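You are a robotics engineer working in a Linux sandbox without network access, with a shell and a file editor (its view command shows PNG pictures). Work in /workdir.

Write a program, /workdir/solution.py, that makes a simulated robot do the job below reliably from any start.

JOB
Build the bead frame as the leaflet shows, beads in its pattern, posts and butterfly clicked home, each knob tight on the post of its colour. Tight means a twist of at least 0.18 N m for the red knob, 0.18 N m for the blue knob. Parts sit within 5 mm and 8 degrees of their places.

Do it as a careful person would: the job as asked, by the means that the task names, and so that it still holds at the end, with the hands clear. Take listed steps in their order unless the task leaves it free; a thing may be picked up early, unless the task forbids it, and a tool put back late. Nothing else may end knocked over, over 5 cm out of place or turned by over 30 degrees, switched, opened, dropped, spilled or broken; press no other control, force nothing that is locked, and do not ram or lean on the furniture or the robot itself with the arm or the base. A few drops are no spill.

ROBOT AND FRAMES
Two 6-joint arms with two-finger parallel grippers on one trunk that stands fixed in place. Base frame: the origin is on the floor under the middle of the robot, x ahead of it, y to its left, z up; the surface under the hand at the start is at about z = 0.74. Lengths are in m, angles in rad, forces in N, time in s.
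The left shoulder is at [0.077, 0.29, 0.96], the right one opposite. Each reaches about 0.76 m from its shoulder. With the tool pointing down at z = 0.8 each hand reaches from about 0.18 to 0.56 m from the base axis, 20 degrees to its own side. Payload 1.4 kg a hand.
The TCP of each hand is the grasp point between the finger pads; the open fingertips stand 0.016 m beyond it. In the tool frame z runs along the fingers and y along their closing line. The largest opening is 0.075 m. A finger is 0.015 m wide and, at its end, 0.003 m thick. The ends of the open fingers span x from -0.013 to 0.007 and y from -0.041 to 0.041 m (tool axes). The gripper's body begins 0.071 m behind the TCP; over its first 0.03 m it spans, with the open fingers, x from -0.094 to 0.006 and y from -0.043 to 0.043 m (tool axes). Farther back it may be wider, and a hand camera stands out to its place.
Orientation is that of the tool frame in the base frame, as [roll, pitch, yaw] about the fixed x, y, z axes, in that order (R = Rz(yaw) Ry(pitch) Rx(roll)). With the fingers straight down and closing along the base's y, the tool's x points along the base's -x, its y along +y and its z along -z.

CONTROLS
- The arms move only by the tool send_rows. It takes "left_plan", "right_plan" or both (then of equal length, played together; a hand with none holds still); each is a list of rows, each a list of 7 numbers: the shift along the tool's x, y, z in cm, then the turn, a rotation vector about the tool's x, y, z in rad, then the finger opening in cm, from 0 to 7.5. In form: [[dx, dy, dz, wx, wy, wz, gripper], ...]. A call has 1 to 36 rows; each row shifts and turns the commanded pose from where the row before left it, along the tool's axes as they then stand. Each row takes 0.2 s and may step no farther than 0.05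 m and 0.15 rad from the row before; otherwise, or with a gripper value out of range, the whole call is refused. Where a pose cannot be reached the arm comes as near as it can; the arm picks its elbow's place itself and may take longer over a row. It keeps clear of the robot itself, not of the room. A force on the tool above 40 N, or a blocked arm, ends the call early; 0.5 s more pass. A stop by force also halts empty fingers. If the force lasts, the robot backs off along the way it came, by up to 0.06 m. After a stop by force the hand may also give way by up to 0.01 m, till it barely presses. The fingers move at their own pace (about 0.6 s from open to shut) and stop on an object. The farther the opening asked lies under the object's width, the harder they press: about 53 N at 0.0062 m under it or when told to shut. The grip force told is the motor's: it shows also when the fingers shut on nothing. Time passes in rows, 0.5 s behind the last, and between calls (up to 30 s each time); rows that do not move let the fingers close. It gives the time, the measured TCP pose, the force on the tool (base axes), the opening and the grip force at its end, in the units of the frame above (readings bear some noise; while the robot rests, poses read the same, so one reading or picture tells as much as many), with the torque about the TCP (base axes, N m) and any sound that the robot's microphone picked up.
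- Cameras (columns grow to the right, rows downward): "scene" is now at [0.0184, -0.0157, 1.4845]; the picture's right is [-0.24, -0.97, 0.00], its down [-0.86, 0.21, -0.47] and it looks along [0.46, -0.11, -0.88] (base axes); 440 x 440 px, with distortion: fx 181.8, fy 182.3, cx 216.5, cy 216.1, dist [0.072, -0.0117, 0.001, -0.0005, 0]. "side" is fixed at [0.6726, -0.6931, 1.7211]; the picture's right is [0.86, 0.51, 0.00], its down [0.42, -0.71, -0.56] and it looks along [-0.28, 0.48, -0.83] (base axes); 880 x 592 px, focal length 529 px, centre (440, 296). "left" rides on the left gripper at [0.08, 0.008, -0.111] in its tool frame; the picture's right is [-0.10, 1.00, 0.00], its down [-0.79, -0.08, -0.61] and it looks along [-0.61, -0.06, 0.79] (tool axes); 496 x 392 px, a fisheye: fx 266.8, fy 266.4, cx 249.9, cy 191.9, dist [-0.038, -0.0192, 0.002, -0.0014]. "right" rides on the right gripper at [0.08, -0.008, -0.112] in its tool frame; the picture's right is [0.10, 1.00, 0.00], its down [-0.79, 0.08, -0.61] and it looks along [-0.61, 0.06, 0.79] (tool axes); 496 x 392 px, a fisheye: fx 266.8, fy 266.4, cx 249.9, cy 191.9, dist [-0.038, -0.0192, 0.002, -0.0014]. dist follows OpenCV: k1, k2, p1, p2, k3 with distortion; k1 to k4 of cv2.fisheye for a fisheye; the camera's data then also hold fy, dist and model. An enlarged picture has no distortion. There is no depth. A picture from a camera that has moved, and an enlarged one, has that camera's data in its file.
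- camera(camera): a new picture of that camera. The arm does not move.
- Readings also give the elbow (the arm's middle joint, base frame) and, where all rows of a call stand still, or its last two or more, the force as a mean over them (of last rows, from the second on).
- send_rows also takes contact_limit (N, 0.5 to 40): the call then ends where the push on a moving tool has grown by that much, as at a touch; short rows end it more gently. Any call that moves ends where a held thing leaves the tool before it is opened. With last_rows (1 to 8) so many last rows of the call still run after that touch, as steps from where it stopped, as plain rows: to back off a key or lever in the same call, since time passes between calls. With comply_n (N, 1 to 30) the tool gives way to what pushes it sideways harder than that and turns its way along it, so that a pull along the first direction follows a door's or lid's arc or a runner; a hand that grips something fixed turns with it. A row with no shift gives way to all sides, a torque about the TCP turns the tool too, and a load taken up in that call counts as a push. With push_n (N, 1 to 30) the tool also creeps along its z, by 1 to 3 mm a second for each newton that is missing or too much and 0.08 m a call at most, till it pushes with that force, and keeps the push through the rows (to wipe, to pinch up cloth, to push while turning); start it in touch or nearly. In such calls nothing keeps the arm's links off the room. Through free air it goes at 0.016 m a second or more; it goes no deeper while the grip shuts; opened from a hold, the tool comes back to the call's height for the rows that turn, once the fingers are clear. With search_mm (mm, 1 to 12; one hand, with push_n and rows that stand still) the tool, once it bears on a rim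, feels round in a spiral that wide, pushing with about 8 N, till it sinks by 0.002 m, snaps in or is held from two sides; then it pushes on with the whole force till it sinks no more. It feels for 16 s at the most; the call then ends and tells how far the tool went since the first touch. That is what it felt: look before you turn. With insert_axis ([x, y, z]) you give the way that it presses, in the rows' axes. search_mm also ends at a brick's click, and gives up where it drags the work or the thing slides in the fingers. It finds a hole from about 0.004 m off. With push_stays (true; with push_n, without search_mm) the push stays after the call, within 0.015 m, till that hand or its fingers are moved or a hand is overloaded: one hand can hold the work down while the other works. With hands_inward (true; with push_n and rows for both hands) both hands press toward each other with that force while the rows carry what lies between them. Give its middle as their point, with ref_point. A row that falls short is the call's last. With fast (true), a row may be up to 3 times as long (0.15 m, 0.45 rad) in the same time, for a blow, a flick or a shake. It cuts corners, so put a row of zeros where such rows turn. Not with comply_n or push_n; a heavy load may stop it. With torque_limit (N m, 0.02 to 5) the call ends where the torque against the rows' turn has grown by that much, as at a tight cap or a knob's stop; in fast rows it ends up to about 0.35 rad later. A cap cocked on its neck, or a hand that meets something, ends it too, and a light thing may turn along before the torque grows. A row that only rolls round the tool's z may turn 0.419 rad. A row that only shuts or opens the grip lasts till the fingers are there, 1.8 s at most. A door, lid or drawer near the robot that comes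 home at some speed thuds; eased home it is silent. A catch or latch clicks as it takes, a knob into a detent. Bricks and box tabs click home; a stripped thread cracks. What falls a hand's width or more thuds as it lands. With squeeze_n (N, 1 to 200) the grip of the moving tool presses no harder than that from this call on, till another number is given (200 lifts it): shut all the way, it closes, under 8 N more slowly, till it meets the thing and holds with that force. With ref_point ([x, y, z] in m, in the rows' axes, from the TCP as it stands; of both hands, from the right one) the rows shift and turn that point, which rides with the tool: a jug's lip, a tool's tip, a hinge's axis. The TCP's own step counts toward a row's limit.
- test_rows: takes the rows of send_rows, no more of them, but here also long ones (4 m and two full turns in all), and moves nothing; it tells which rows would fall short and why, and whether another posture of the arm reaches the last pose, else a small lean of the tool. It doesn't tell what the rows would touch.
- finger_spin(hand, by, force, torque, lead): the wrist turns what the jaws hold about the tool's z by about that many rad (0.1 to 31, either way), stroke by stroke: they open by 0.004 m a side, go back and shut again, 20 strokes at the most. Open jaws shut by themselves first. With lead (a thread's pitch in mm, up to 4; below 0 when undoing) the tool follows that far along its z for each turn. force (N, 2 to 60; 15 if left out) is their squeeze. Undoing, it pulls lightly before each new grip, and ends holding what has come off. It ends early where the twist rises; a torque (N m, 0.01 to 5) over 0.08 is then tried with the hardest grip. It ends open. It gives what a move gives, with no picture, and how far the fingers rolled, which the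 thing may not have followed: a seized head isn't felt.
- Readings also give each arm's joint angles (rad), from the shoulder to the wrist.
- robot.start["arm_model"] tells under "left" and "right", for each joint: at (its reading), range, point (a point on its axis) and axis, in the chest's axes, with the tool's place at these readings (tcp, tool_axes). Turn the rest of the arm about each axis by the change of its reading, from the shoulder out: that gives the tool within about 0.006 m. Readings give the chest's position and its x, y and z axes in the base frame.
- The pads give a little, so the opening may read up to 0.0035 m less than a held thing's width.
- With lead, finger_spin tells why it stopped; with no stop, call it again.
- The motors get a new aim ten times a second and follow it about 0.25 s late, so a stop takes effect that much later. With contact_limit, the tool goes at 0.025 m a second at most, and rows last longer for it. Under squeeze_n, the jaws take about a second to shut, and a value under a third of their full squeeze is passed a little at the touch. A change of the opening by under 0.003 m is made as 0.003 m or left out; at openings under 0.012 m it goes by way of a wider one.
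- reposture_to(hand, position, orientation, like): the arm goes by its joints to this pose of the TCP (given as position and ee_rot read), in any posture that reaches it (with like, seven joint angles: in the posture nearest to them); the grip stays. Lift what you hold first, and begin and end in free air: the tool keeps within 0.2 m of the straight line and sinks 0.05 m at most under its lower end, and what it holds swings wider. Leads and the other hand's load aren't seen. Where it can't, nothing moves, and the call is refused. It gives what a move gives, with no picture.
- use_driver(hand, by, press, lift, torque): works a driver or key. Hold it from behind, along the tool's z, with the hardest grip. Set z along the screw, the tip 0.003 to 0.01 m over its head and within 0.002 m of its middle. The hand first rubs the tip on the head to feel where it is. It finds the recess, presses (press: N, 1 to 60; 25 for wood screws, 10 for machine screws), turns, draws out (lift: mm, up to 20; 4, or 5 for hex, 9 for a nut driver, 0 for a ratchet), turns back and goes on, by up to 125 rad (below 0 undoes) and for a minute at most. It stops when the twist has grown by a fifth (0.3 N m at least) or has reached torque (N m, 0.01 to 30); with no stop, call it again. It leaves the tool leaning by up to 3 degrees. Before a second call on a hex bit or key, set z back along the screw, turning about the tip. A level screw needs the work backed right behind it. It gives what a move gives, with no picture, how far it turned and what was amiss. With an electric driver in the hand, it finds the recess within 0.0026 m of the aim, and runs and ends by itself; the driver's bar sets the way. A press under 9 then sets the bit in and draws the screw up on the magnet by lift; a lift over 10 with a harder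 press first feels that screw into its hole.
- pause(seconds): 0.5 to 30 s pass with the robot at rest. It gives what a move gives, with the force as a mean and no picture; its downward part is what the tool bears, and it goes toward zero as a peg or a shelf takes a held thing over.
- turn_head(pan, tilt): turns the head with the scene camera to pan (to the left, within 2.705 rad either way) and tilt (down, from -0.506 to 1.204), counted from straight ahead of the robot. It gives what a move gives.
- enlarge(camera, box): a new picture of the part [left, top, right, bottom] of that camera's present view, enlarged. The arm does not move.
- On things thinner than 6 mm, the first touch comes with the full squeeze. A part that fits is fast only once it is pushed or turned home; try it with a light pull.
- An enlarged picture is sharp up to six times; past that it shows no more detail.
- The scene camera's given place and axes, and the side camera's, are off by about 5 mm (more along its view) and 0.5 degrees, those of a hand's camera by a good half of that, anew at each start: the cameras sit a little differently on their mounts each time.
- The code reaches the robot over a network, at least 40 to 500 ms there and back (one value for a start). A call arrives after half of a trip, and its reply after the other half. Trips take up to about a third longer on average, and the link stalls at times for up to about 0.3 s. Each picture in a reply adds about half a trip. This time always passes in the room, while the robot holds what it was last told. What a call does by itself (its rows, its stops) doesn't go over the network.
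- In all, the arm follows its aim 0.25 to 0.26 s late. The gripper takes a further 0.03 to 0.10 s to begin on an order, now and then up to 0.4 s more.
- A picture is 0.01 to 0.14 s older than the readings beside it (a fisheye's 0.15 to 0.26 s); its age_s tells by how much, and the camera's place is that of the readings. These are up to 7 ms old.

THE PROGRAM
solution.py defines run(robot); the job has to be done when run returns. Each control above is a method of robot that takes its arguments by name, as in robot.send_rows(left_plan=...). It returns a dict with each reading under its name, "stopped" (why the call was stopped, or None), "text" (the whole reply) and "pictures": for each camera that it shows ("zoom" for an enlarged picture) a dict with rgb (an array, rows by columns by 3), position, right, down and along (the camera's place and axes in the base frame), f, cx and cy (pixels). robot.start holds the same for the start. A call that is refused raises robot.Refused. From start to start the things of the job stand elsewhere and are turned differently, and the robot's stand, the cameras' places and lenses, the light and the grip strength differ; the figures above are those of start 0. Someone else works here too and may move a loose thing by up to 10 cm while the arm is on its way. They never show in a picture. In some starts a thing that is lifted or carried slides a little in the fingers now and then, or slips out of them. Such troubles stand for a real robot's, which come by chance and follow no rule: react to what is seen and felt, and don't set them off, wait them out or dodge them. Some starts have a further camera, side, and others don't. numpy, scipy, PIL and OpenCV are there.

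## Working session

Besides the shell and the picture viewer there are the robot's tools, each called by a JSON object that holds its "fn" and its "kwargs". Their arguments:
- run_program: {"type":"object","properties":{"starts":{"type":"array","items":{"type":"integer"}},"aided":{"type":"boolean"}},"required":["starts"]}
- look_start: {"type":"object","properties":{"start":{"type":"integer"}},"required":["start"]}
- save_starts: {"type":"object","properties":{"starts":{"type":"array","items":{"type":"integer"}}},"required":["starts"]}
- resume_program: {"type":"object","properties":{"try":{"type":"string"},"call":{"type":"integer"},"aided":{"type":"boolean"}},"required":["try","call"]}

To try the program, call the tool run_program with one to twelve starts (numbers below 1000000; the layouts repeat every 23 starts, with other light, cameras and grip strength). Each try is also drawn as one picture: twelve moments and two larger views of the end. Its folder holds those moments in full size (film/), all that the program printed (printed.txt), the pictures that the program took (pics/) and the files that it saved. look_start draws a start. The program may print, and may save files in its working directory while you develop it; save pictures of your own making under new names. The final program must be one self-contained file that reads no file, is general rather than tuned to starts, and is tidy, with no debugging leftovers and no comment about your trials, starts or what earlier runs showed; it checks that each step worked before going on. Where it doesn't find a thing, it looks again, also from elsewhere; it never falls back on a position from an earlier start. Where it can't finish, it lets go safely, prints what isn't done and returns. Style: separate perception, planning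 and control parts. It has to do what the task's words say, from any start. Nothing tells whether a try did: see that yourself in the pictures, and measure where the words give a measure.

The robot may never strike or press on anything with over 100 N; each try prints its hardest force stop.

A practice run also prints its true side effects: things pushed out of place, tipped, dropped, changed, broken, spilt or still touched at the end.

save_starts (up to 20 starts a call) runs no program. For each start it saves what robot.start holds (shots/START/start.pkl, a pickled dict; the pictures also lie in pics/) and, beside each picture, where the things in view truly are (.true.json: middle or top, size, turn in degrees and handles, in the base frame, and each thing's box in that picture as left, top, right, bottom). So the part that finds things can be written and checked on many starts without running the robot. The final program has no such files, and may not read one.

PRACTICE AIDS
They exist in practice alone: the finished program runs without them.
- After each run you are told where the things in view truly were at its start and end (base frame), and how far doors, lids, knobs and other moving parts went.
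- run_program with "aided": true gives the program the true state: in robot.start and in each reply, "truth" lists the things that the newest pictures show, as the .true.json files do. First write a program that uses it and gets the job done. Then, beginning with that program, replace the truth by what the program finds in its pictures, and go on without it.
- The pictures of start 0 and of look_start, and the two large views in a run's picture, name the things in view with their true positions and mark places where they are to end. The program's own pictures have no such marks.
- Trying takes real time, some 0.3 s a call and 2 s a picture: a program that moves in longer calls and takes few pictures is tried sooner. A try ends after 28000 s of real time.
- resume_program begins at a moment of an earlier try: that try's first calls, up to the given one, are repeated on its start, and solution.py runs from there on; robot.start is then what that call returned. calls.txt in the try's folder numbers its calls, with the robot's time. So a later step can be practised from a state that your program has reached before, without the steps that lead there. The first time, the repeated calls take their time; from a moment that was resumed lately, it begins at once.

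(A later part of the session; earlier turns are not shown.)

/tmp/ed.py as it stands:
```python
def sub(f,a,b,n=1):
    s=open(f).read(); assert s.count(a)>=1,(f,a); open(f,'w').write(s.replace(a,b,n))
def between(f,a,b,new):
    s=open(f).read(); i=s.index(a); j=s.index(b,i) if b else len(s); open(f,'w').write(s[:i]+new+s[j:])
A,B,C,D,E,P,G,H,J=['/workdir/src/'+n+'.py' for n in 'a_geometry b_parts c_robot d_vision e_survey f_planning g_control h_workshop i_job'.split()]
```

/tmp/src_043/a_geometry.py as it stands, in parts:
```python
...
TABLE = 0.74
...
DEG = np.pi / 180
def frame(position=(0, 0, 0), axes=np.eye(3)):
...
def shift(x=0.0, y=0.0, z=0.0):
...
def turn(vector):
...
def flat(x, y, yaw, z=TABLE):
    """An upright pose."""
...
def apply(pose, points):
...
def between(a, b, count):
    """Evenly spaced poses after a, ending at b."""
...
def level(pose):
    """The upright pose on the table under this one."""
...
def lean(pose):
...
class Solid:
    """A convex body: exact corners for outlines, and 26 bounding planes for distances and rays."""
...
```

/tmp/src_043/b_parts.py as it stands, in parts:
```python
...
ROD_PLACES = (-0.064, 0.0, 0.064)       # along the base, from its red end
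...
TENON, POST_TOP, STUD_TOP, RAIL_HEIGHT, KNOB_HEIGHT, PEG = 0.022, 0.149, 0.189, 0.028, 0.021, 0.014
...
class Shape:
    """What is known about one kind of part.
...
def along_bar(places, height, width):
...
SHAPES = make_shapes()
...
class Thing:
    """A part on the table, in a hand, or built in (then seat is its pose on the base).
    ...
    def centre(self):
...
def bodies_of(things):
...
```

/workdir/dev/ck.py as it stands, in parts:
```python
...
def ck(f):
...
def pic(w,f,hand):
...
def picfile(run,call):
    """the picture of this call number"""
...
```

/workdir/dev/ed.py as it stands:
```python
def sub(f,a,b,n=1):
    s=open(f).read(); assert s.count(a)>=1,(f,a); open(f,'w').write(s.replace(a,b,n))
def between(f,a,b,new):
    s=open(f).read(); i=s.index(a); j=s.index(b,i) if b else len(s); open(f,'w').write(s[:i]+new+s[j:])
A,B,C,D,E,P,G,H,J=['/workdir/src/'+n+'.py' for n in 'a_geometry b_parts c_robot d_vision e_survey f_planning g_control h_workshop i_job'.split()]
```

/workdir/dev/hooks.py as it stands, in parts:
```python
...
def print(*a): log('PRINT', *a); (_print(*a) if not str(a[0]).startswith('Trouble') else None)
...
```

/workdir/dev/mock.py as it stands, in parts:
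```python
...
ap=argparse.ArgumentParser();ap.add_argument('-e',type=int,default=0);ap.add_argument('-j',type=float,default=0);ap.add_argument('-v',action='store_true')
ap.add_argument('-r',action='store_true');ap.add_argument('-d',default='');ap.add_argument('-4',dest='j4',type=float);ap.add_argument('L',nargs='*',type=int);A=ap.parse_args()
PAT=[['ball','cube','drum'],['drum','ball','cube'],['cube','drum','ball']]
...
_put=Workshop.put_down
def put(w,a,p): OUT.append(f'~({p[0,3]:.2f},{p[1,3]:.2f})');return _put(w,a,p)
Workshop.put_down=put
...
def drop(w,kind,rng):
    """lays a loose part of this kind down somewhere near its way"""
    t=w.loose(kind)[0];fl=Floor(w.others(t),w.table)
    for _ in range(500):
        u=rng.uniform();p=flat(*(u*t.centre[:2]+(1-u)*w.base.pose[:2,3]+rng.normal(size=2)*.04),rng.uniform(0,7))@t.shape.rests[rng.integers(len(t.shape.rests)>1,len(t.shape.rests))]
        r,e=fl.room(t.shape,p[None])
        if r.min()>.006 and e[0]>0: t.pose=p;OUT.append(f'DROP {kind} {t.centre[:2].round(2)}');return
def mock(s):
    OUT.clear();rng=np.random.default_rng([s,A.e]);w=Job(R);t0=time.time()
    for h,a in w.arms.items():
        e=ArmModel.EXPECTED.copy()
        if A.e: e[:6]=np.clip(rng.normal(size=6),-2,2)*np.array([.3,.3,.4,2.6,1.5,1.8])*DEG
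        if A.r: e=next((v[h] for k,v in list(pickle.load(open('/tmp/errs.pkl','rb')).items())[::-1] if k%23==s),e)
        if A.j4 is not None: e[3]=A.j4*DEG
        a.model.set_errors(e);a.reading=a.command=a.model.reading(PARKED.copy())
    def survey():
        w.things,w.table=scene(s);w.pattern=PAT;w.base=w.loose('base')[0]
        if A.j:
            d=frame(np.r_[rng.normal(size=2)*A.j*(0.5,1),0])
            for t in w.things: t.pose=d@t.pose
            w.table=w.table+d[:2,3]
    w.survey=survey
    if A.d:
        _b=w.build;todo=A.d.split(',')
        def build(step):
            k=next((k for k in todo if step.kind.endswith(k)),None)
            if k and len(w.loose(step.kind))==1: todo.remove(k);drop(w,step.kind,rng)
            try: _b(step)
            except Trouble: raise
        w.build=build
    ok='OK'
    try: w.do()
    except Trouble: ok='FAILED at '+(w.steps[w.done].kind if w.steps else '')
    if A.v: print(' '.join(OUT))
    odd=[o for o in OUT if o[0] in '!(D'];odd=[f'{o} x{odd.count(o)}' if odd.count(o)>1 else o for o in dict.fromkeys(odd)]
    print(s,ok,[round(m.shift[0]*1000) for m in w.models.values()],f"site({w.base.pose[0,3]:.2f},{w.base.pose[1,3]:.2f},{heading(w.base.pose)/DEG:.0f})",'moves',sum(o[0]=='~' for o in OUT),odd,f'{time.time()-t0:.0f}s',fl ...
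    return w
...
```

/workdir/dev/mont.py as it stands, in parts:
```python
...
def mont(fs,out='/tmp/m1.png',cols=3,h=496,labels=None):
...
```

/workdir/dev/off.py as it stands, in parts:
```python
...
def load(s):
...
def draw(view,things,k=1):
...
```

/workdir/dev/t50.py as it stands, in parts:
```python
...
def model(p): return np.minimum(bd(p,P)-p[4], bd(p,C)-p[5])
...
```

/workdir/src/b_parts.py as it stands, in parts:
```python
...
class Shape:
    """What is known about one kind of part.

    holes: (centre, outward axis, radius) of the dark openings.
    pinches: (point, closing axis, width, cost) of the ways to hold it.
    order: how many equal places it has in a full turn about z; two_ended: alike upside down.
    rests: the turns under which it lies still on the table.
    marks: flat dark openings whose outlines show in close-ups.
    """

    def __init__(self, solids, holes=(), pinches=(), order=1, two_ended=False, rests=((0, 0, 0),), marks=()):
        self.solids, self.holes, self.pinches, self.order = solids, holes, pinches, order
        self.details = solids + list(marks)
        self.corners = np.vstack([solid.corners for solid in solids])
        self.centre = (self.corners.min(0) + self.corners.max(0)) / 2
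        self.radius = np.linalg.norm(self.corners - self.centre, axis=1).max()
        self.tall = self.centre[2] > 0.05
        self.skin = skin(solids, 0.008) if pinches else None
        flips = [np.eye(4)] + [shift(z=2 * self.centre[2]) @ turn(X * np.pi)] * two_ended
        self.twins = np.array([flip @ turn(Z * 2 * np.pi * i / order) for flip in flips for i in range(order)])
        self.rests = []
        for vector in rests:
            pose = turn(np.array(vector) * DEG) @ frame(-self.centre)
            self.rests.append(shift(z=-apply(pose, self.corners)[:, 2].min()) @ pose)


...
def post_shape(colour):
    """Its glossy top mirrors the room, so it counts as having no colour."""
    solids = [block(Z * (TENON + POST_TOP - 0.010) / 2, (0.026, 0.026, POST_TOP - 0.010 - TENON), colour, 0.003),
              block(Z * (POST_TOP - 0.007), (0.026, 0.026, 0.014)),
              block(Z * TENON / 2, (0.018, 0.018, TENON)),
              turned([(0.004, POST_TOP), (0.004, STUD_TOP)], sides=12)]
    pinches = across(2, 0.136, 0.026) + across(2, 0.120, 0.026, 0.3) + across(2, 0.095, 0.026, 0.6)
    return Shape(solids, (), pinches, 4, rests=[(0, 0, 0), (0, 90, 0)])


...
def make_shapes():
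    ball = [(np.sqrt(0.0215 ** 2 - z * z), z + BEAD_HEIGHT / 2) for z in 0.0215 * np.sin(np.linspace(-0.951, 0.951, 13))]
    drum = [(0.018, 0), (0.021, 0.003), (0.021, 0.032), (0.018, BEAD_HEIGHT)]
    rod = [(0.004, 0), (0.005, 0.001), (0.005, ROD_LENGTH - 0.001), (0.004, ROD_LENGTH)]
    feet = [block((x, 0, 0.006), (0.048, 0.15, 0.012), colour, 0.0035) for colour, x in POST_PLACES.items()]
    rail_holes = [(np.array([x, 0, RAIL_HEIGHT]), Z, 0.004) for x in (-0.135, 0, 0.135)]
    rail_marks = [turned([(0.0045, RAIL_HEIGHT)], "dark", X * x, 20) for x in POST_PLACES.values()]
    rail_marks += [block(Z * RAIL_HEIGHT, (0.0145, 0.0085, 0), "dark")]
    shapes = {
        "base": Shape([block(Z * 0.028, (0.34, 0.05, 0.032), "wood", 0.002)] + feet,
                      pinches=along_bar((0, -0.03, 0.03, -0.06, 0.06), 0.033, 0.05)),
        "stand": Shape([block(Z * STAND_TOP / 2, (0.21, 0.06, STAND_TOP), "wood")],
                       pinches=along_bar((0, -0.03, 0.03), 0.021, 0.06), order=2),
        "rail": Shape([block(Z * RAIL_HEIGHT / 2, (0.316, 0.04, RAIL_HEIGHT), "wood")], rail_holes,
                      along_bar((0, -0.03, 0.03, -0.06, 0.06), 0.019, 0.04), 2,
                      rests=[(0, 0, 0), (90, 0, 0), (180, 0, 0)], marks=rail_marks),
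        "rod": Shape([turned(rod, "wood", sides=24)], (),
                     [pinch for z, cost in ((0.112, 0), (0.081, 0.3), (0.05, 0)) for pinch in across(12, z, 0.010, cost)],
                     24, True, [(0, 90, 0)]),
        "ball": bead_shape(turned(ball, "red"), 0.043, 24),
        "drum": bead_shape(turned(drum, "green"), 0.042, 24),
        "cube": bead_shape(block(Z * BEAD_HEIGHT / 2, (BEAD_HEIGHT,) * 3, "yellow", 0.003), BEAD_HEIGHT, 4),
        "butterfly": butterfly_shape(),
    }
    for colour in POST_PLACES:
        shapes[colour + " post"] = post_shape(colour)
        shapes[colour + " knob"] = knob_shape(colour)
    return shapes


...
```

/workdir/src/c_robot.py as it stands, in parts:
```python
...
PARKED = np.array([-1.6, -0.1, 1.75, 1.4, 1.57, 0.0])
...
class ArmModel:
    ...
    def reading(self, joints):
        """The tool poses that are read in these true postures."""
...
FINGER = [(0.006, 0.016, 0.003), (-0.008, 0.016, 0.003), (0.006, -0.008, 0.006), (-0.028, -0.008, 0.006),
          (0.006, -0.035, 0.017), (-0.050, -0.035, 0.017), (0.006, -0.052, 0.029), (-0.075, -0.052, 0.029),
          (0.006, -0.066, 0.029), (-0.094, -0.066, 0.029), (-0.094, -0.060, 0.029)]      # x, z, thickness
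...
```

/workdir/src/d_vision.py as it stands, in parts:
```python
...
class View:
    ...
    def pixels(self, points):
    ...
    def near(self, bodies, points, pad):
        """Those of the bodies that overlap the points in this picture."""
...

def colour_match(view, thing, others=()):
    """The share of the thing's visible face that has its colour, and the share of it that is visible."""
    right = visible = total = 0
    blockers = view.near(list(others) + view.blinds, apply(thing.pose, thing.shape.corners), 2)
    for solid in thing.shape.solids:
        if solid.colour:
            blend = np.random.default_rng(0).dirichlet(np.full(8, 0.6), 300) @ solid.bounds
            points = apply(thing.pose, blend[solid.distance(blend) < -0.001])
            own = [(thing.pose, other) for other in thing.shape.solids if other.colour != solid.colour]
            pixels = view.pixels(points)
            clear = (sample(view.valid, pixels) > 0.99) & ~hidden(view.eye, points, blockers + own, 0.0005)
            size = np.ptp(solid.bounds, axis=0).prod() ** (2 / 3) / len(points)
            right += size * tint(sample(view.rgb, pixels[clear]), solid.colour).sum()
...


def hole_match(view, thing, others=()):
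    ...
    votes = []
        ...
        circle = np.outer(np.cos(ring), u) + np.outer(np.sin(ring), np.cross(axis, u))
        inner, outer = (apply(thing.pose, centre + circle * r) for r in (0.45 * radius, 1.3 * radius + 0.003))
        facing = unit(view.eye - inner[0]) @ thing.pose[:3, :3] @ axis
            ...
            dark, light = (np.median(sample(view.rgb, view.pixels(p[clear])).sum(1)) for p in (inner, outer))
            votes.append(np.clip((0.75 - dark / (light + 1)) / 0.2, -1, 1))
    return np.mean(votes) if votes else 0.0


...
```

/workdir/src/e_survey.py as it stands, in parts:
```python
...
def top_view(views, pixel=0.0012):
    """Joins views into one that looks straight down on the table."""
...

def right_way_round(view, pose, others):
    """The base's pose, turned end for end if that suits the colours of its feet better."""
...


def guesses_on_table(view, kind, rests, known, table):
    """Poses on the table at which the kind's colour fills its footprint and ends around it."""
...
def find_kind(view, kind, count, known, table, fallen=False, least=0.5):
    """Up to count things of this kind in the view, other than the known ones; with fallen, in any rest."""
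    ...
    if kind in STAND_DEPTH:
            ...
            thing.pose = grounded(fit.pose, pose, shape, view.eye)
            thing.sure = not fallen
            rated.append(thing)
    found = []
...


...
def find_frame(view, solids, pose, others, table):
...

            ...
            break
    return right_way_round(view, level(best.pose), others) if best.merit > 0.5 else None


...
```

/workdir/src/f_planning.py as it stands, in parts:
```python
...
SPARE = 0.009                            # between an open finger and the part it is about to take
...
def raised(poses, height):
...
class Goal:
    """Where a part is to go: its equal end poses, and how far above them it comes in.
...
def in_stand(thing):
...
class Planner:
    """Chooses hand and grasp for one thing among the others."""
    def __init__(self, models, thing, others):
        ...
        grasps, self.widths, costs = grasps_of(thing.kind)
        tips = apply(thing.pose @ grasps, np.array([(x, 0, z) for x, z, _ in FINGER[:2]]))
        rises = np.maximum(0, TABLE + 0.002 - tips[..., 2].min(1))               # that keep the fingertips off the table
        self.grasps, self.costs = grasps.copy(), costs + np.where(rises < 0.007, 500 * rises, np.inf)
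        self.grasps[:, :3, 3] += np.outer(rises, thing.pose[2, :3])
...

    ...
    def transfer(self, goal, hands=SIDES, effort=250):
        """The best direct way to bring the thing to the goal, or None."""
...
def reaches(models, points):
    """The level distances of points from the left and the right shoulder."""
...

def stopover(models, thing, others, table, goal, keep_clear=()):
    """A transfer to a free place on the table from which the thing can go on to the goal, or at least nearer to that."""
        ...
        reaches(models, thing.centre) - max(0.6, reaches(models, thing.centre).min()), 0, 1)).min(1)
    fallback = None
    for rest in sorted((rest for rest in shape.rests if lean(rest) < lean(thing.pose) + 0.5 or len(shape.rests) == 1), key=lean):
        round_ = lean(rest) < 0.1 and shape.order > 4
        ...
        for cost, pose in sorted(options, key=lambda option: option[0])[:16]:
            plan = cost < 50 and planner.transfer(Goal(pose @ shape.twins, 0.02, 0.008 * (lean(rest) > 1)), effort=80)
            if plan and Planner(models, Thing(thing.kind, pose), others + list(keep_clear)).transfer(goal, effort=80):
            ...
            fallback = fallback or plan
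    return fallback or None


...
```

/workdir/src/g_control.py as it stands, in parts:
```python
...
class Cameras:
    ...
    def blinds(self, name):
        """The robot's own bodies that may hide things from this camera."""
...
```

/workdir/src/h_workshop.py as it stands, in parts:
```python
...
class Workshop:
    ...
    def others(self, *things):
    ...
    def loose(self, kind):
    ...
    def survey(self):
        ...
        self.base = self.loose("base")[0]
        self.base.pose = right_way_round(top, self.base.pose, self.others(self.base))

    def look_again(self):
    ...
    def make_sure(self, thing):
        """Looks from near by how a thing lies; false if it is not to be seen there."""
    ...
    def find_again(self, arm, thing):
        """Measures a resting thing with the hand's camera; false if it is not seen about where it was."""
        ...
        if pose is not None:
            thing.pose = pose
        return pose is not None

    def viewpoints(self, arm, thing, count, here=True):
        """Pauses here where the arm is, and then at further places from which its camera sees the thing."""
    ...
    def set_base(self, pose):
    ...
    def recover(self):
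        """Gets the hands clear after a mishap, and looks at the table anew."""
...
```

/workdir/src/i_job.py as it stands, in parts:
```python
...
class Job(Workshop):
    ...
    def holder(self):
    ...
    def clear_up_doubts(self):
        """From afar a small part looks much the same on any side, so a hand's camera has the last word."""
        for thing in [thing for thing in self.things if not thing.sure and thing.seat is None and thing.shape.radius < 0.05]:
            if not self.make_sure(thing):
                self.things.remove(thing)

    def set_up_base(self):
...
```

View /tmp/m1.png

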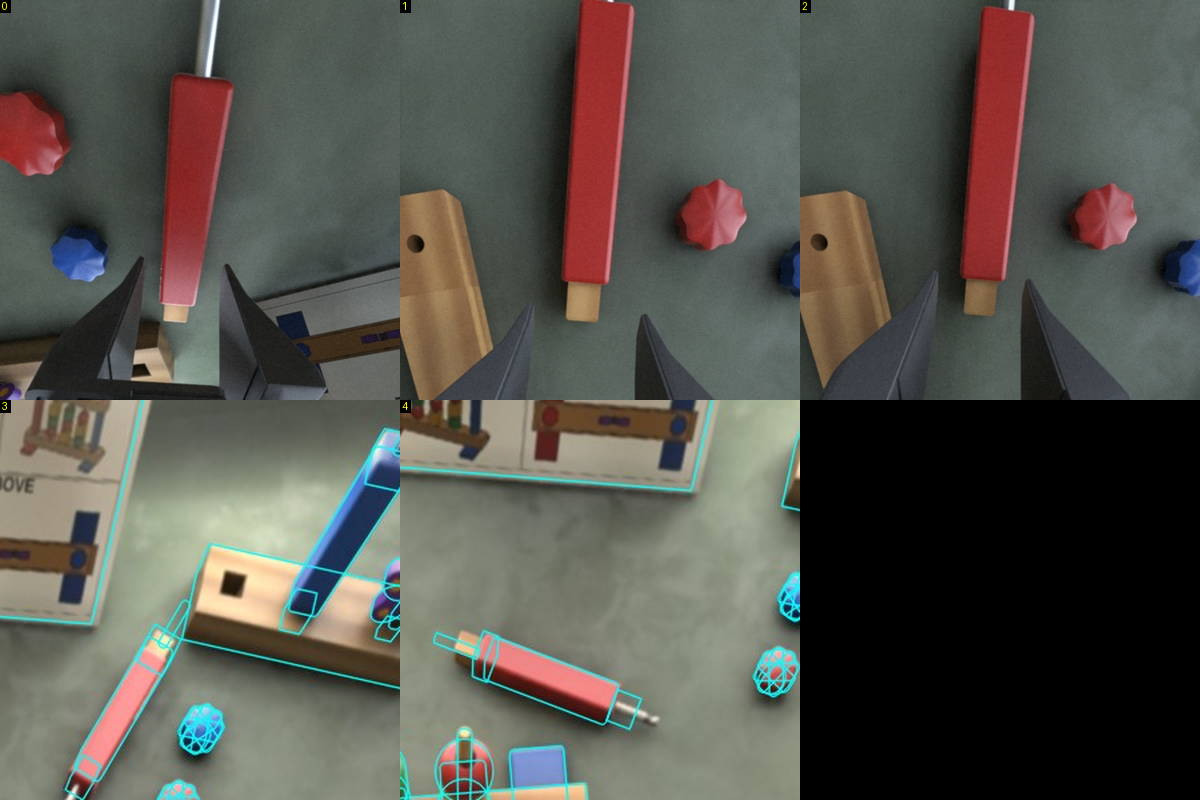

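```bash
cd /workdir/dev; sed -n '/^def level/,/^$/p;/^def lean/,/^$/p;/^def nudged/,/^$/p;/^def turn(/,/^$/p;/^def flat/,/^$/p;/^def heading/,/^$/p' ../src/a_geometry.py; grep -n "colour_match(" ../src/*.py | cut -c1-170; cat > e62.py <<'EOF'
from ed import *
# ends
sub(B,'''    marks: flat dark openings whose outlines show in close-ups.
    """

    def __init__(self, solids, holes=(), pinches=(), order=1, two_ended=False, rests=((0, 0, 0),), marks=()):
        self.solids, self.holes, self.pinches, self.order = solids, holes, pinches, order
''','''    marks: flat dark openings whose outlines show in close-ups.
    ends: solids whose colours alone tell its pose from the same turned by reversal.
    """

    def __init__(self, solids, holes=(), pinches=(), order=1, two_ended=False, rests=((0, 0, 0),), marks=(), ends=(), reversal=None):
        self.solids, self.holes, self.pinches, self.order = solids, holes, pinches, order
        self.ends, self.reversal = ends, reversal
''')
sub(B,"    holes: (centre, outward axis, radius) of the dark openings.","    holes: (centre, outward axis, radius) of the dark openings; a radius below zero marks a place that has none.")
sub(B,'''    return Shape(solids, (), pinches, 4, rests=[(0, 0, 0), (0, 90, 0)])
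''','''    return Shape(solids, (), pinches, 4, rests=[(0, 0, 0), (0, 90, 0)], ends=[Solid(solids[2].corners, "wood")],
                 reversal=shift(z=TENON + POST_TOP - 0.010) @ turn(X * np.pi))
''')
sub(B,'''pinches=along_bar((0, -0.03, 0.03, -0.06, 0.06), 0.033, 0.05)),''','''pinches=along_bar((0, -0.03, 0.03, -0.06, 0.06), 0.033, 0.05), ends=feet, reversal=turn(Z * np.pi)),''')
sub(B,'''    rail_holes = [(np.array([x, 0, RAIL_HEIGHT]), Z, 0.004) for x in (-0.135, 0, 0.135)]
''','''    rail_holes = [(np.array([x, 0, RAIL_HEIGHT]), Z, -0.005 if abs(x) == 0.064 else 0.004) for x in (-0.135, *ROD_PLACES, 0.135)]
    rail_holes += [(X * x, -Z, 0.005) for x in (-0.135, *ROD_PLACES, 0.135)]
''')
sub(D,'''def colour_match(view, thing, others=()):
    """The share of the thing's visible face that has its colour, and the share of it that is visible."""
    right = visible = total = 0
    blockers = view.near(list(others) + view.blinds, apply(thing.pose, thing.shape.corners), 2)
    for solid in thing.shape.solids:
''','''def colour_match(view, thing, others=(), solids=None):
    """The share of the visible face of the thing, or of these solids of it, that has its colour, and the share that is visible."""
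    right = visible = total = 0
    blockers = view.near(list(others) + view.blinds, apply(thing.pose, thing.shape.corners), 2)
    for solid in solids or thing.shape.solids:
''')
sub(D,"own = [(thing.pose, other) for other in thing.shape.solids if other.colour != solid.colour]","own = [(thing.pose, other) for other in thing.shape.solids if other.colour != solid.colour and (other.colour or not solids)]")
sub(D,"for r in (0.45 * radius, 1.3 * radius + 0.003))","for r in (0.45 * abs(radius), 1.3 * abs(radius) + 0.003))")
sub(D,"votes.append(np.clip((0.75 - dark / (light + 1)) / 0.2, -1, 1))","votes.append(np.sign(radius) * np.clip((0.75 - dark / (light + 1)) / 0.2, -1, 1))")
between(E,"def right_way_round(","def guesses_on_table",'''def right_way_round(view, kind, pose, others):
    """The pose of a thing on the table, turned end for end if the colours of its ends say so."""
    def merit(pose):
        colour, visible = colour_match(view, Thing(kind, pose), others, SHAPES[kind].ends)
        return (colour - 0.5) * visible

    return max((pose, pose @ SHAPES[kind].reversal), key=merit)


''')
sub(E,"right_way_round(view, level(best.pose), others)",'right_way_round(view, "base", level(best.pose), bodies_of(others))')
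sub(H,"        self.base.pose = right_way_round(top, self.base.pose, self.others(self.base))\n","")
sub(E,'''            thing.sure = not fallen
''','''            if shape.ends and not in_stand(thing):
                thing.pose = right_way_round(view, kind, thing.pose, others)
            thing.sure = not fallen
''')
sub(J,'''        """From afar a small part looks much the same on any side, so a hand's camera has the last word."""
        for thing in [thing for thing in self.things if not thing.sure and thing.seat is None and thing.shape.radius < 0.05]:
            if not self.make_sure(thing):
                self.things.remove(thing)
''','''        """From afar a fallen part looks much the same on any side, so a hand's camera has the last word."""
        for thing in [thing for thing in self.things if not thing.sure and thing.seat is None]:
            if thing.shape.radius < 0.05 and not self.make_sure(thing):
                self.things.remove(thing)
            elif "post" in thing.kind and not in_stand(thing):
                self.make_sure(thing)
''')
# settling
sub(P,'''def stopover(''','''def setting_down(shape, pose, tipped):
    """The goal of leaving a part at this pose; tipped, a squat one may also be let go aslant, to fall flat by itself."""
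    poses = pose @ shape.twins
    if tipped and shape.radius < 0.035:
        tips = [frame(shape.centre) @ turn(axis * angle * DEG) @ frame(-shape.centre) for axis in (X, Y) for angle in (-22, 22)]
        poses = np.vstack([poses] + [poses @ tip for tip in tips])
        poses[:, 2, 3] += TABLE - apply(poses, shape.corners)[..., 2].min(1)
    return Goal(poses, 0.02, 0.008 * (tipped or lean(pose) > 1))


def settled(shape, pose):
    """The pose in which a part comes to rest when it is let go on the table at this one."""
    ups = np.array([twin[:3, :3] @ rest[2, :3] for rest in shape.rests for twin in shape.twins])
    up = pose[:3, :3] @ ups[np.argmax(ups @ pose[2, :3])]
    axis = np.cross(up, Z)
    pose = frame(apply(pose, shape.centre)) @ turn(axis / np.sinc(np.arccos(min(up[2], 1)) / np.pi)) @ frame(axes=pose[:3, :3]) @ frame(-shape.centre)
    return raised(pose, TABLE - apply(pose, shape.corners)[:, 2].min())


def stopover(''')
between(P,"            plan = cost < 50 and planner.transfer(Goal(pose @ shape.twins","    return fallback or None",'''            tipped = abs(abs(rest[2, 2]) - abs(thing.pose[2, 2])) > 0.5
            if plan := cost < 50 and planner.transfer(setting_down(shape, pose, tipped), effort=80):
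                then = Planner(models, Thing(thing.kind, settled(shape, plan.end)), others + list(keep_clear))
                upright = setting_down(shape, flat(*then.thing.centre[:2], 0), True)
                if then.transfer(goal, effort=80) or not righted and shape.radius < 0.05 and lean(rest) > 1 and then.transfer(upright, effort=80):
                    return plan
                fallback, righted = fallback or plan, righted or lean(rest) < 0.1
''')
sub(P,"    fallback = None\n    for rest in sorted(","    fallback, righted = None, False\n    for rest in sorted(")
sub(H,"        thing.pose = pose\n        if not any(self.find_again(arm, thing) for _ in self.viewpoints(arm, thing, 1)):","        thing.pose = settled(thing.shape, pose)\n        if not any(self.find_again(arm, thing) for _ in self.viewpoints(arm, thing, 1)):")
EOF
python e62.py; cd ..; ./build.sh -n; cd dev; cat > t57.py <<'EOF'
from ck import *
run='043_start144'
fs=sorted(f for f in os.listdir(f'/workdir/runs/{run}') if f.startswith('ck'))
w=ck(f'/workdir/runs/{run}/'+fs[-1])
for a in w.arms.values(): a.reading=a.model.reading(PARKED.copy())
ims=[]
for last in (1050,1256):
    vs=[]
    for c in range(last-7,last+1):
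        v=pic(w,picfile(run,c),'scene'); v.blinds=w.cameras.blinds('scene'); vs.append(v)
    top=top_view(vs); known=[t for t in w.things if t.kind not in('red post','rail')]
    K=find_kind(top,'red post',1,known,w.table,True); K+=find_kind(top,'rail',1,known,w.table,True)
    t=K[0]; print([(k.merit,lean(k.pose)) for k in K],[colour_match(top,Thing(t.kind,p),bodies_of(known),t.shape.ends) for p in (t.pose,t.pose@t.shape.reversal)])
    c=top.pixels(t.centre[None])[0].astype(int); ims.append(draw(top,K)[c[1]-150:c[1]+150,c[0]-150:c[0]+150])
mont(ims,cols=2,h=400)
EOF
PYTHONPATH=.:$PYTHONPATH python t57.py; PYTHONPATH=.:$PYTHONPATH python t54.py
```

```text
def turn(vector):
    return frame(axes=cv2.Rodrigues(np.asarray(vector, float))[0])

def flat(x, y, yaw, z=TABLE):
    """An upright pose."""
    return shift(x, y, z) @ turn(Z * yaw)

def nudged(pose, step):
    """The pose shifted by step[:3] and turned about its origin by step[3:], in outer axes."""
    return frame(pose[:3, 3] + step[:3], turn(step[3:])[:3, :3] @ pose[:3, :3])

def heading(pose):
    return np.arctan2(pose[1, 0], pose[0, 0])

def level(pose):
    """The upright pose on the table under this one."""
    return flat(*pose[:2, 3], heading(pose))

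def lean(pose):
    return np.arccos(np.clip(pose[2, 2], -1, 1))

../src/d_vision.py:353:def colour_match(view, thing, others=()):
../src/e_survey.py:45:    colour, visible = colour_match(view, thing, others)
../src/e_survey.py:63:    return max((pose, pose @ turn(Z * np.pi)), key=lambda pose: colour_match(view, Thing("base", pose), bodies_of(others))[0])
../src/e_survey.py:113:        merits = np.array([colour_match(view, Thing(kind, pose))[0] for pose in poses])
../src/e_survey.py:156:    colour, visible = colour_match(view, thing, others)
[(np.float64(0.9512195121951219), np.float64(1.5707963267948968)), (np.float64(1.0253320691599621), np.float64(0.0))] [(np.float64(0.239693135391047), np.float64(0.5491525423728814)), (np.float64(0.002625776347467455), np.float64(1.0))]
[(np.float64(1.0), np.float64(1.5707963267948968)), (np.float64(1.0253577960147633), np.float64(0.0))] [(np.float64(0.5301609569125706), np.float64(0.9762711864406779)), (np.float64(0.09939840284444518), np.float64(1.0))]
[('leaflet', 1.0), ('base', 0.86), ('stand', 0.82), ('red post', 1.2), ('blue post', 1.07), ('butterfly', 0.88), ('rod', 1.05), ('rod', 1.05), ('rod', 0.98), ('cube', 1.05), ('cube', 1.0), ('cube', 0.88), ('drum', 1.02), ('drum', 0.9), ('drum', 0.9), ('ball', 1.05), ('ball', 1.05), ('ball', 1.05), ('red knob', 0.9), ('blue knob', 0.86), ('rail', 0.65), ('stand', 1.01)]
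93.22088188489299 [(np.float64(0.9958239748349046), np.float64(0.7690937426129003)), (np.float64(0.8230174602100326), np.float64(0.7653083941311447))]
```

```bash
cd /workdir/dev; cat > e63.py <<'EOF'
from ed import *
sub(B,"reversal=shift(z=TENON + POST_TOP - 0.010) @","reversal=shift(z=TENON + POST_TOP) @")
sub(E,"return (colour - 0.5) * visible","return (colour - 0.25) * visible")
sub('mock.py',"    w.survey=survey\n","    w.survey=survey\n    if A.q:\n        _bb=w.build\n        def quick(step):\n            if any(step.kind.endswith(k) for k in A.d.split(',')) and len(w.loose(step.kind))==1: return _bb(step)\n            t=min(w.loose(step.kind),key=lambda t:-reaches(w.models,t.centre).min());t.seat=step.seat;step.part=t;w.set_base(w.base.pose)\n        w.build=quick\n")
sub('mock.py',"ap.add_argument('-r',","ap.add_argument('-q',action='store_true');ap.add_argument('-r',")
sub('mock.py',"OUT.append(f'DROP {kind} {t.centre[:2].round(2)}')","OUT.append(f'DROP {kind} {t.centre[:2].round(2)} {lean(p)/DEG:.0f}')")
sub('mock.py',"OUT.append(f'~({p[0,3]:.2f},{p[1,3]:.2f})')","OUT.append(f'~({p[0,3]:.2f},{p[1,3]:.2f},{lean(p)/DEG:.0f})')")
sub('mock.py',"        except Trouble: raise\n","        except Trouble:\n                if A.q and step.setbacks>-1 and (n:=OUT.count('X'))>=0:\n                    OUT.append(str(sys.exc_info()[1])[:40]);OUT.append('X');w.recover()\n                    if n%2==1: arm=w.holder();t=arm.load.thing if arm else w.loose(step.kind)[0];[setattr(a,'load',None) for a in w.arms.values()];t.seat=step.seat;w.set_base(w.base.pose);OUT.append('!GAVEUP '+step.kind);return\n                raise\n")
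EOF
python e63.py; cd ..; ./build.sh -n; cd dev; export PYTHONPATH=.:$PYTHONPATH; python t57.py;  (python mock.py -q -v -d rod,cube,drum,post,rail,knob,butterfly 0 2 > /tmp/mock2.txt 2>&1 &) ; timeout 560 python mock.py -q -v -d rod,cube,drum,post,rail,knob,butterfly 4 5 2>&1 | cut -c1-1500; cut -c1-1500 /tmp/mock2.txt
```

```text
[(np.float64(0.9512195121951219), np.float64(1.5707963267948968)), (np.float64(1.0253320691599621), np.float64(0.0))] [(np.float64(0.0), np.float64(0.535593220338983)), (np.float64(0.002625776347467455), np.float64(1.0))]
[(np.float64(1.0), np.float64(1.5707963267948968)), (np.float64(1.0253577960147633), np.float64(0.0))] [(np.float64(0.9935584435096154), np.float64(0.9694915254237289)), (np.float64(0.09939840284444518), np.float64(1.0))]
ball:L0 ~(0.38,0.40,0) cube:L0 ~(0.32,0.46,0) cube:R10 ~(0.44,-0.26,0) base:R10 ~(0.33,-0.01,0) DROP rod [0.46 0.14] 90 DRAG rod r0.428 no rod is within reach X !no rod is within reach. DRAG rod r0.428 no rod is within reach X !GAVEUP rod DROP cube [0.33 0.41] 90 cube:L25 DROP drum [0.49 0.41] 90 drum:L40 DROP red post [ 0.46 -0.19] 90 post:R20 post:R20 DROP rail [ 0.42 -0.25] 180 rail:R0 ~(0.40,-0.30,180) rail:R0 ~(0.40,-0.30,180) rail:R0 ~(0.40,-0.30,180) rail:R0 ~(0.40,-0.30,180) no rail can be brought to its place X !no rail can be brought to its place. rail:R0 ~(0.40,-0.30,180) rail:R0 ~(0.40,-0.30,180) rail:R0 ~(0.40,-0.30,180) rail:R0 ~(0.40,-0.30,180) no rail can be brought to its place X !GAVEUP rail DROP red knob [ 0.44 -0.31] 90 knob:R25 ~(0.40,-0.36,22) knob:R0 knob:R0 ~(0.44,-0.04,0) knob:L0 DROP butterfly [ 0.44 -0.28] 90 butt:R30 ~(0.40,-0.30,0) butt:R20
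4 OK [3, 3] site(0.33,-0.01,90) moves 15 ['DROP rod [0.46 0.14] 90', 'DRAG rod r0.428 x2', '!no rod is within reach.', '!GAVEUP rod', 'DROP cube [0.33 0.41] 90', 'DROP drum [0.49 0.41] 90', 'DROP red post [ 0.46 -0.19] 90', 'DROP rail [ 0.42 -0.25] 180', '!no rail can be brought to its place.', '!GAVEUP rail', 'DROP red knob [ 0.44 -0.31] 90', 'DROP butterfly [ 0.44 -0.28] 90'] 195s
ball:L0 ~(0.42,0.32,0) cube:R0 ~(0.38,-0.36,0) drum:R0 ~(0.34,-0.50,0) base:R0 ~(0.33,0.01,0) DROP rod [0.43 0.16] 90 DRAG rod r0.397 no rod is within reach X !no rod is within reach. DRAG rod r0.397 no rod is within reach X !GAVEUP rod DROP cube [0.4  0.03] 90 cube:L0 ~(0.38,0.26,90) cube:L20 DROP drum [0.32 0.26] 90 drum:L30 DROP red post [ 0.44 -0.28] 90 post:R35 (blind red post find_again) post:R25 DROP rail [ 0.41 -0.45] 180 rail:R0 ~(0.36,-0.46,180) rail:R0 ~(0.36,-0.46,180) rail:R0 ~(0.36,-0.46,180) rail:R0 ~(0.36,-0.46,180) no rail can be brought to its place X !no rail can be brought to its place. rail:R0 ~(0.36,-0.46,180) rail:R0 ~(0.36,-0.46,180) rail:R0 ~(0.36,-0.46,180) rail:R0 ~(0.36,-0.46,180) no rail can be brought to its place X !GAVEUP rail DROP red knob [ 0.71 -0.47] 180 knob:R50 ~(0.44,-0.05,90) knob:L30 ~(0.46,0.30,22) knob:L0 knob:R0 DROP butterfly [ 0.49 -0.11] 90 DRAG butterfly r0.467 DRAG butterfly r0.428 no butterfly is within reach X !no butterfly is within reach. DRAG butterfly r0.428 no butterfly is within reach X !GAVEUP butterfly
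5 OK [3, 3] site(0.33,0.01,-90) moves 15 ['DROP rod [0.43 0.16] 90', 'DRAG rod r0.397 x2', '!no rod is within reach.', '!GAVEUP rod', 'DROP cube [0.4  0.03] 90', 'DROP drum [0.32 0.26] 90', 'DROP red post [ 0.44 -0.28] 90', '(blind red post find_again)', 'DROP rail [ 0.41 -0.45] 180', '!no rail can be brought to its place.', '!GAVEUP rail', 'DROP red knob [ 0.71 -0.47] 180', 'DROP butterfly [ 0.49 -0.11] 90', 'DRAG butterfly r0.467', 'DRAG butterfly r0.428 x2', '!no butterfly is within reach.', '!GAVEUP butterfly'] 200s
ball:L0 ~(0.44,0.22,0) drum:R15 ~(0.36,-0.38,0) base:R0 ~(0.28,0.01,0) DROP rod [ 0.34 -0.02] 90 DRAG rod r0.400 no rod is within reach X !no rod is within reach. DRAG rod r0.400 no rod is within reach X !GAVEUP rod DROP cube [0.35 0.2 ] 90 cube:L30 DROP drum [0.34 0.04] 90 drum:L16 ~(0.42,0.30,90) drum:L25 DROP red post [ 0.38 -0.25] 90 post:R40 ~(0.40,-0.24,0) post:R20 post:R15 DROP rail [ 0.28 -0.41] 90 DRAG rail r0.247 no rail is within reach X !no rail is within reach. DRAG rail r0.247 no rail is within reach X !GAVEUP rail DROP red knob [ 0.3  -0.24] 180 knob:R15 ~(0.40,0.19,112) knob:L35 ~(0.40,0.26,22) knob:L0 knob:R0 DROP butterfly [ 0.46 -0.31] 90 butt:R50 ~(0.40,-0.30,0) butt:R15
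0 OK [3, 3] site(0.28,0.01,-90) moves 8 ['DROP rod [ 0.34 -0.02] 90', 'DRAG rod r0.400 x2', '!no rod is within reach.', '!GAVEUP rod', 'DROP cube [0.35 0.2 ] 90', 'DROP drum [0.34 0.04] 90', 'DROP red post [ 0.38 -0.25] 90', 'DROP rail [ 0.28 -0.41] 90', 'DRAG rail r0.247 x2', '!no rail is within reach.', '!GAVEUP rail', 'DROP red knob [ 0.3  -0.24] 180', 'DROP butterfly [ 0.46 -0.31] 90'] 172s
base:R0 ~(0.38,-0.31,0) DROP rod [ 0.48 -0.15] 90 rod:R50 DROP cube [0.31 0.07] 90 cube:L20 DROP drum [ 0.41 -0.06] 90 drum:R45 DROP red post [ 0.43 -0.53] 90 post:R0 ~(0.35,-0.10,90) post:L20 post:R20 rail:R5 DROP red knob [ 0.5  -0.37] 90 knob:R0 ~(0.35,-0.06,90) knob:R20 ~(0.36,-0.06,22) knob:R0 knob:R25 ~(0.36,-0.06,0) knob:R0 DROP butterfly [ 0.55 -0.72] 90 DRAG butterfly r0.649 DRAG butterfly r0.595 no butterfly is within reach X !no butterfly is within reach. DRAG butterfly r0.595 no butterfly is within reach X !GAVEUP butterfly
2 OK [3, 3] site(0.38,-0.31,-90) moves 5 ['DROP rod [ 0.48 -0.15] 90', 'DROP cube [0.31 0.07] 90', 'DROP drum [ 0.41 -0.06] 90', 'DROP red post [ 0.43 -0.53] 90', 'DROP red knob [ 0.5  -0.37] 90', 'DROP butterfly [ 0.55 -0.72] 90', 'DRAG butterfly r0.649', 'DRAG butterfly r0.595 x2', '!no butterfly is within reach.', '!GAVEUP butterfly'] 35s
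```

```bash
cd /workdir/dev; cat > e64.py <<'EOF'
from ed import *
sub(P,'''        tips = apply(thing.pose @ grasps, np.array([(x, 0, z) for x, z, _ in FINGER[:2]]))
        rises = np.maximum(0, TABLE + 0.002 - tips[..., 2].min(1))               # that keep the fingertips off the table
''','''        tools = thing.pose @ grasps
        tips = apply(tools, np.array([(x, 0, z) for x, z, _ in FINGER[:2]]))[..., 2].min(1)
        tips -= np.abs(tools[:, 2, 1]) * (self.widths / 2 + SPARE + 0.003)
        rises = np.maximum(0, TABLE + 0.0025 - tips)                             # that keep the fingertips off the table
''')
EOF
python e64.py; cd ..; ./build.sh -n; cd dev; export PYTHONPATH=.:$PYTHONPATH;  (python mock.py -q -v -d rod,butterfly 0 2 6 8 > /tmp/mock2.txt 2>&1 &) ; timeout 560 python mock.py -q -v -d rod,butterfly 4 5 9 10 2>&1 | grep -v "^[0-9]" | sed 's/.*base:/base:/' | cut -c1-500; sleep 20; grep -v "^[0-9]" /tmp/mock2.txt | sed 's/.*base:/base:/' | cut -c1-500
```

```text
base:R10 ~(0.33,-0.01,0) DROP rod [0.46 0.14] 90 rod:L25 DROP butterfly [ 0.45 -0.25] 90 butt:R25 ~(0.40,-0.28,0) butt:R20
base:R0 ~(0.33,0.01,0) DROP rod [0.43 0.16] 90 rod:L35 DROP butterfly [ 0.41 -0.01] 90 DRAG butterfly r0.451 no butterfly is within reach X !no butterfly is within reach. DRAG butterfly r0.451 no butterfly is within reach X !GAVEUP butterfly
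base:R0 ~(0.34,0.01,0) DROP rod [0.44 0.04] 90 rod:R25 DROP butterfly [ 0.44 -0.21] 90 butt:R35 ~(0.40,-0.26,0) butt:R20
base:R20 ~(0.29,-0.33,0) DROP rod [ 0.38 -0.  ] 90 rod:R40 DROP butterfly [ 0.4  -0.51] 90 DRAG butterfly r0.398 no butterfly is within reach X !there is no clear way for the right arm. !there is no clear way for the right arm. !there is no clear way for the right arm. !there is no clear way for the right arm. !there is no clear way for the right arm. !there is no clear way for the right arm.
base:R0 ~(0.28,0.01,0) DROP rod [ 0.34 -0.02] 90 rod:L25 DROP butterfly [ 0.42 -0.39] 90 DRAG butterfly r0.369 butt:R25 ~(0.38,-0.42,0) butt:R15
base:R0 ~(0.38,-0.31,0) DROP rod [ 0.48 -0.15] 90 rod:R50 DROP butterfly [ 0.55 -0.67] 90 butt:R40 ~(0.38,-0.06,0) butt:R5
base:R5 ~(0.33,0.02,0) DROP rod [0.53 0.08] 90 rod:L35 DROP butterfly [ 0.59 -0.3 ] 90 DRAG butterfly r0.525 butt:R50 ~(0.40,-0.30,0) butt:R20
base:R10 ~(0.33,-0.34,0) DROP rod [ 0.45 -0.19] 90 rod:R25 DROP butterfly [ 0.4  -0.36] 90 DRAG butterfly r0.345 no butterfly is within reach X !no butterfly is within reach. DRAG butterfly r0.345 no butterfly is within reach X !GAVEUP butterfly
```

```bash
cd /workdir && ./build.sh dev/hooks.py && rm -rf /tmp/src_047 && cp -r src /tmp/src_047
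```

```text
(no output)
```

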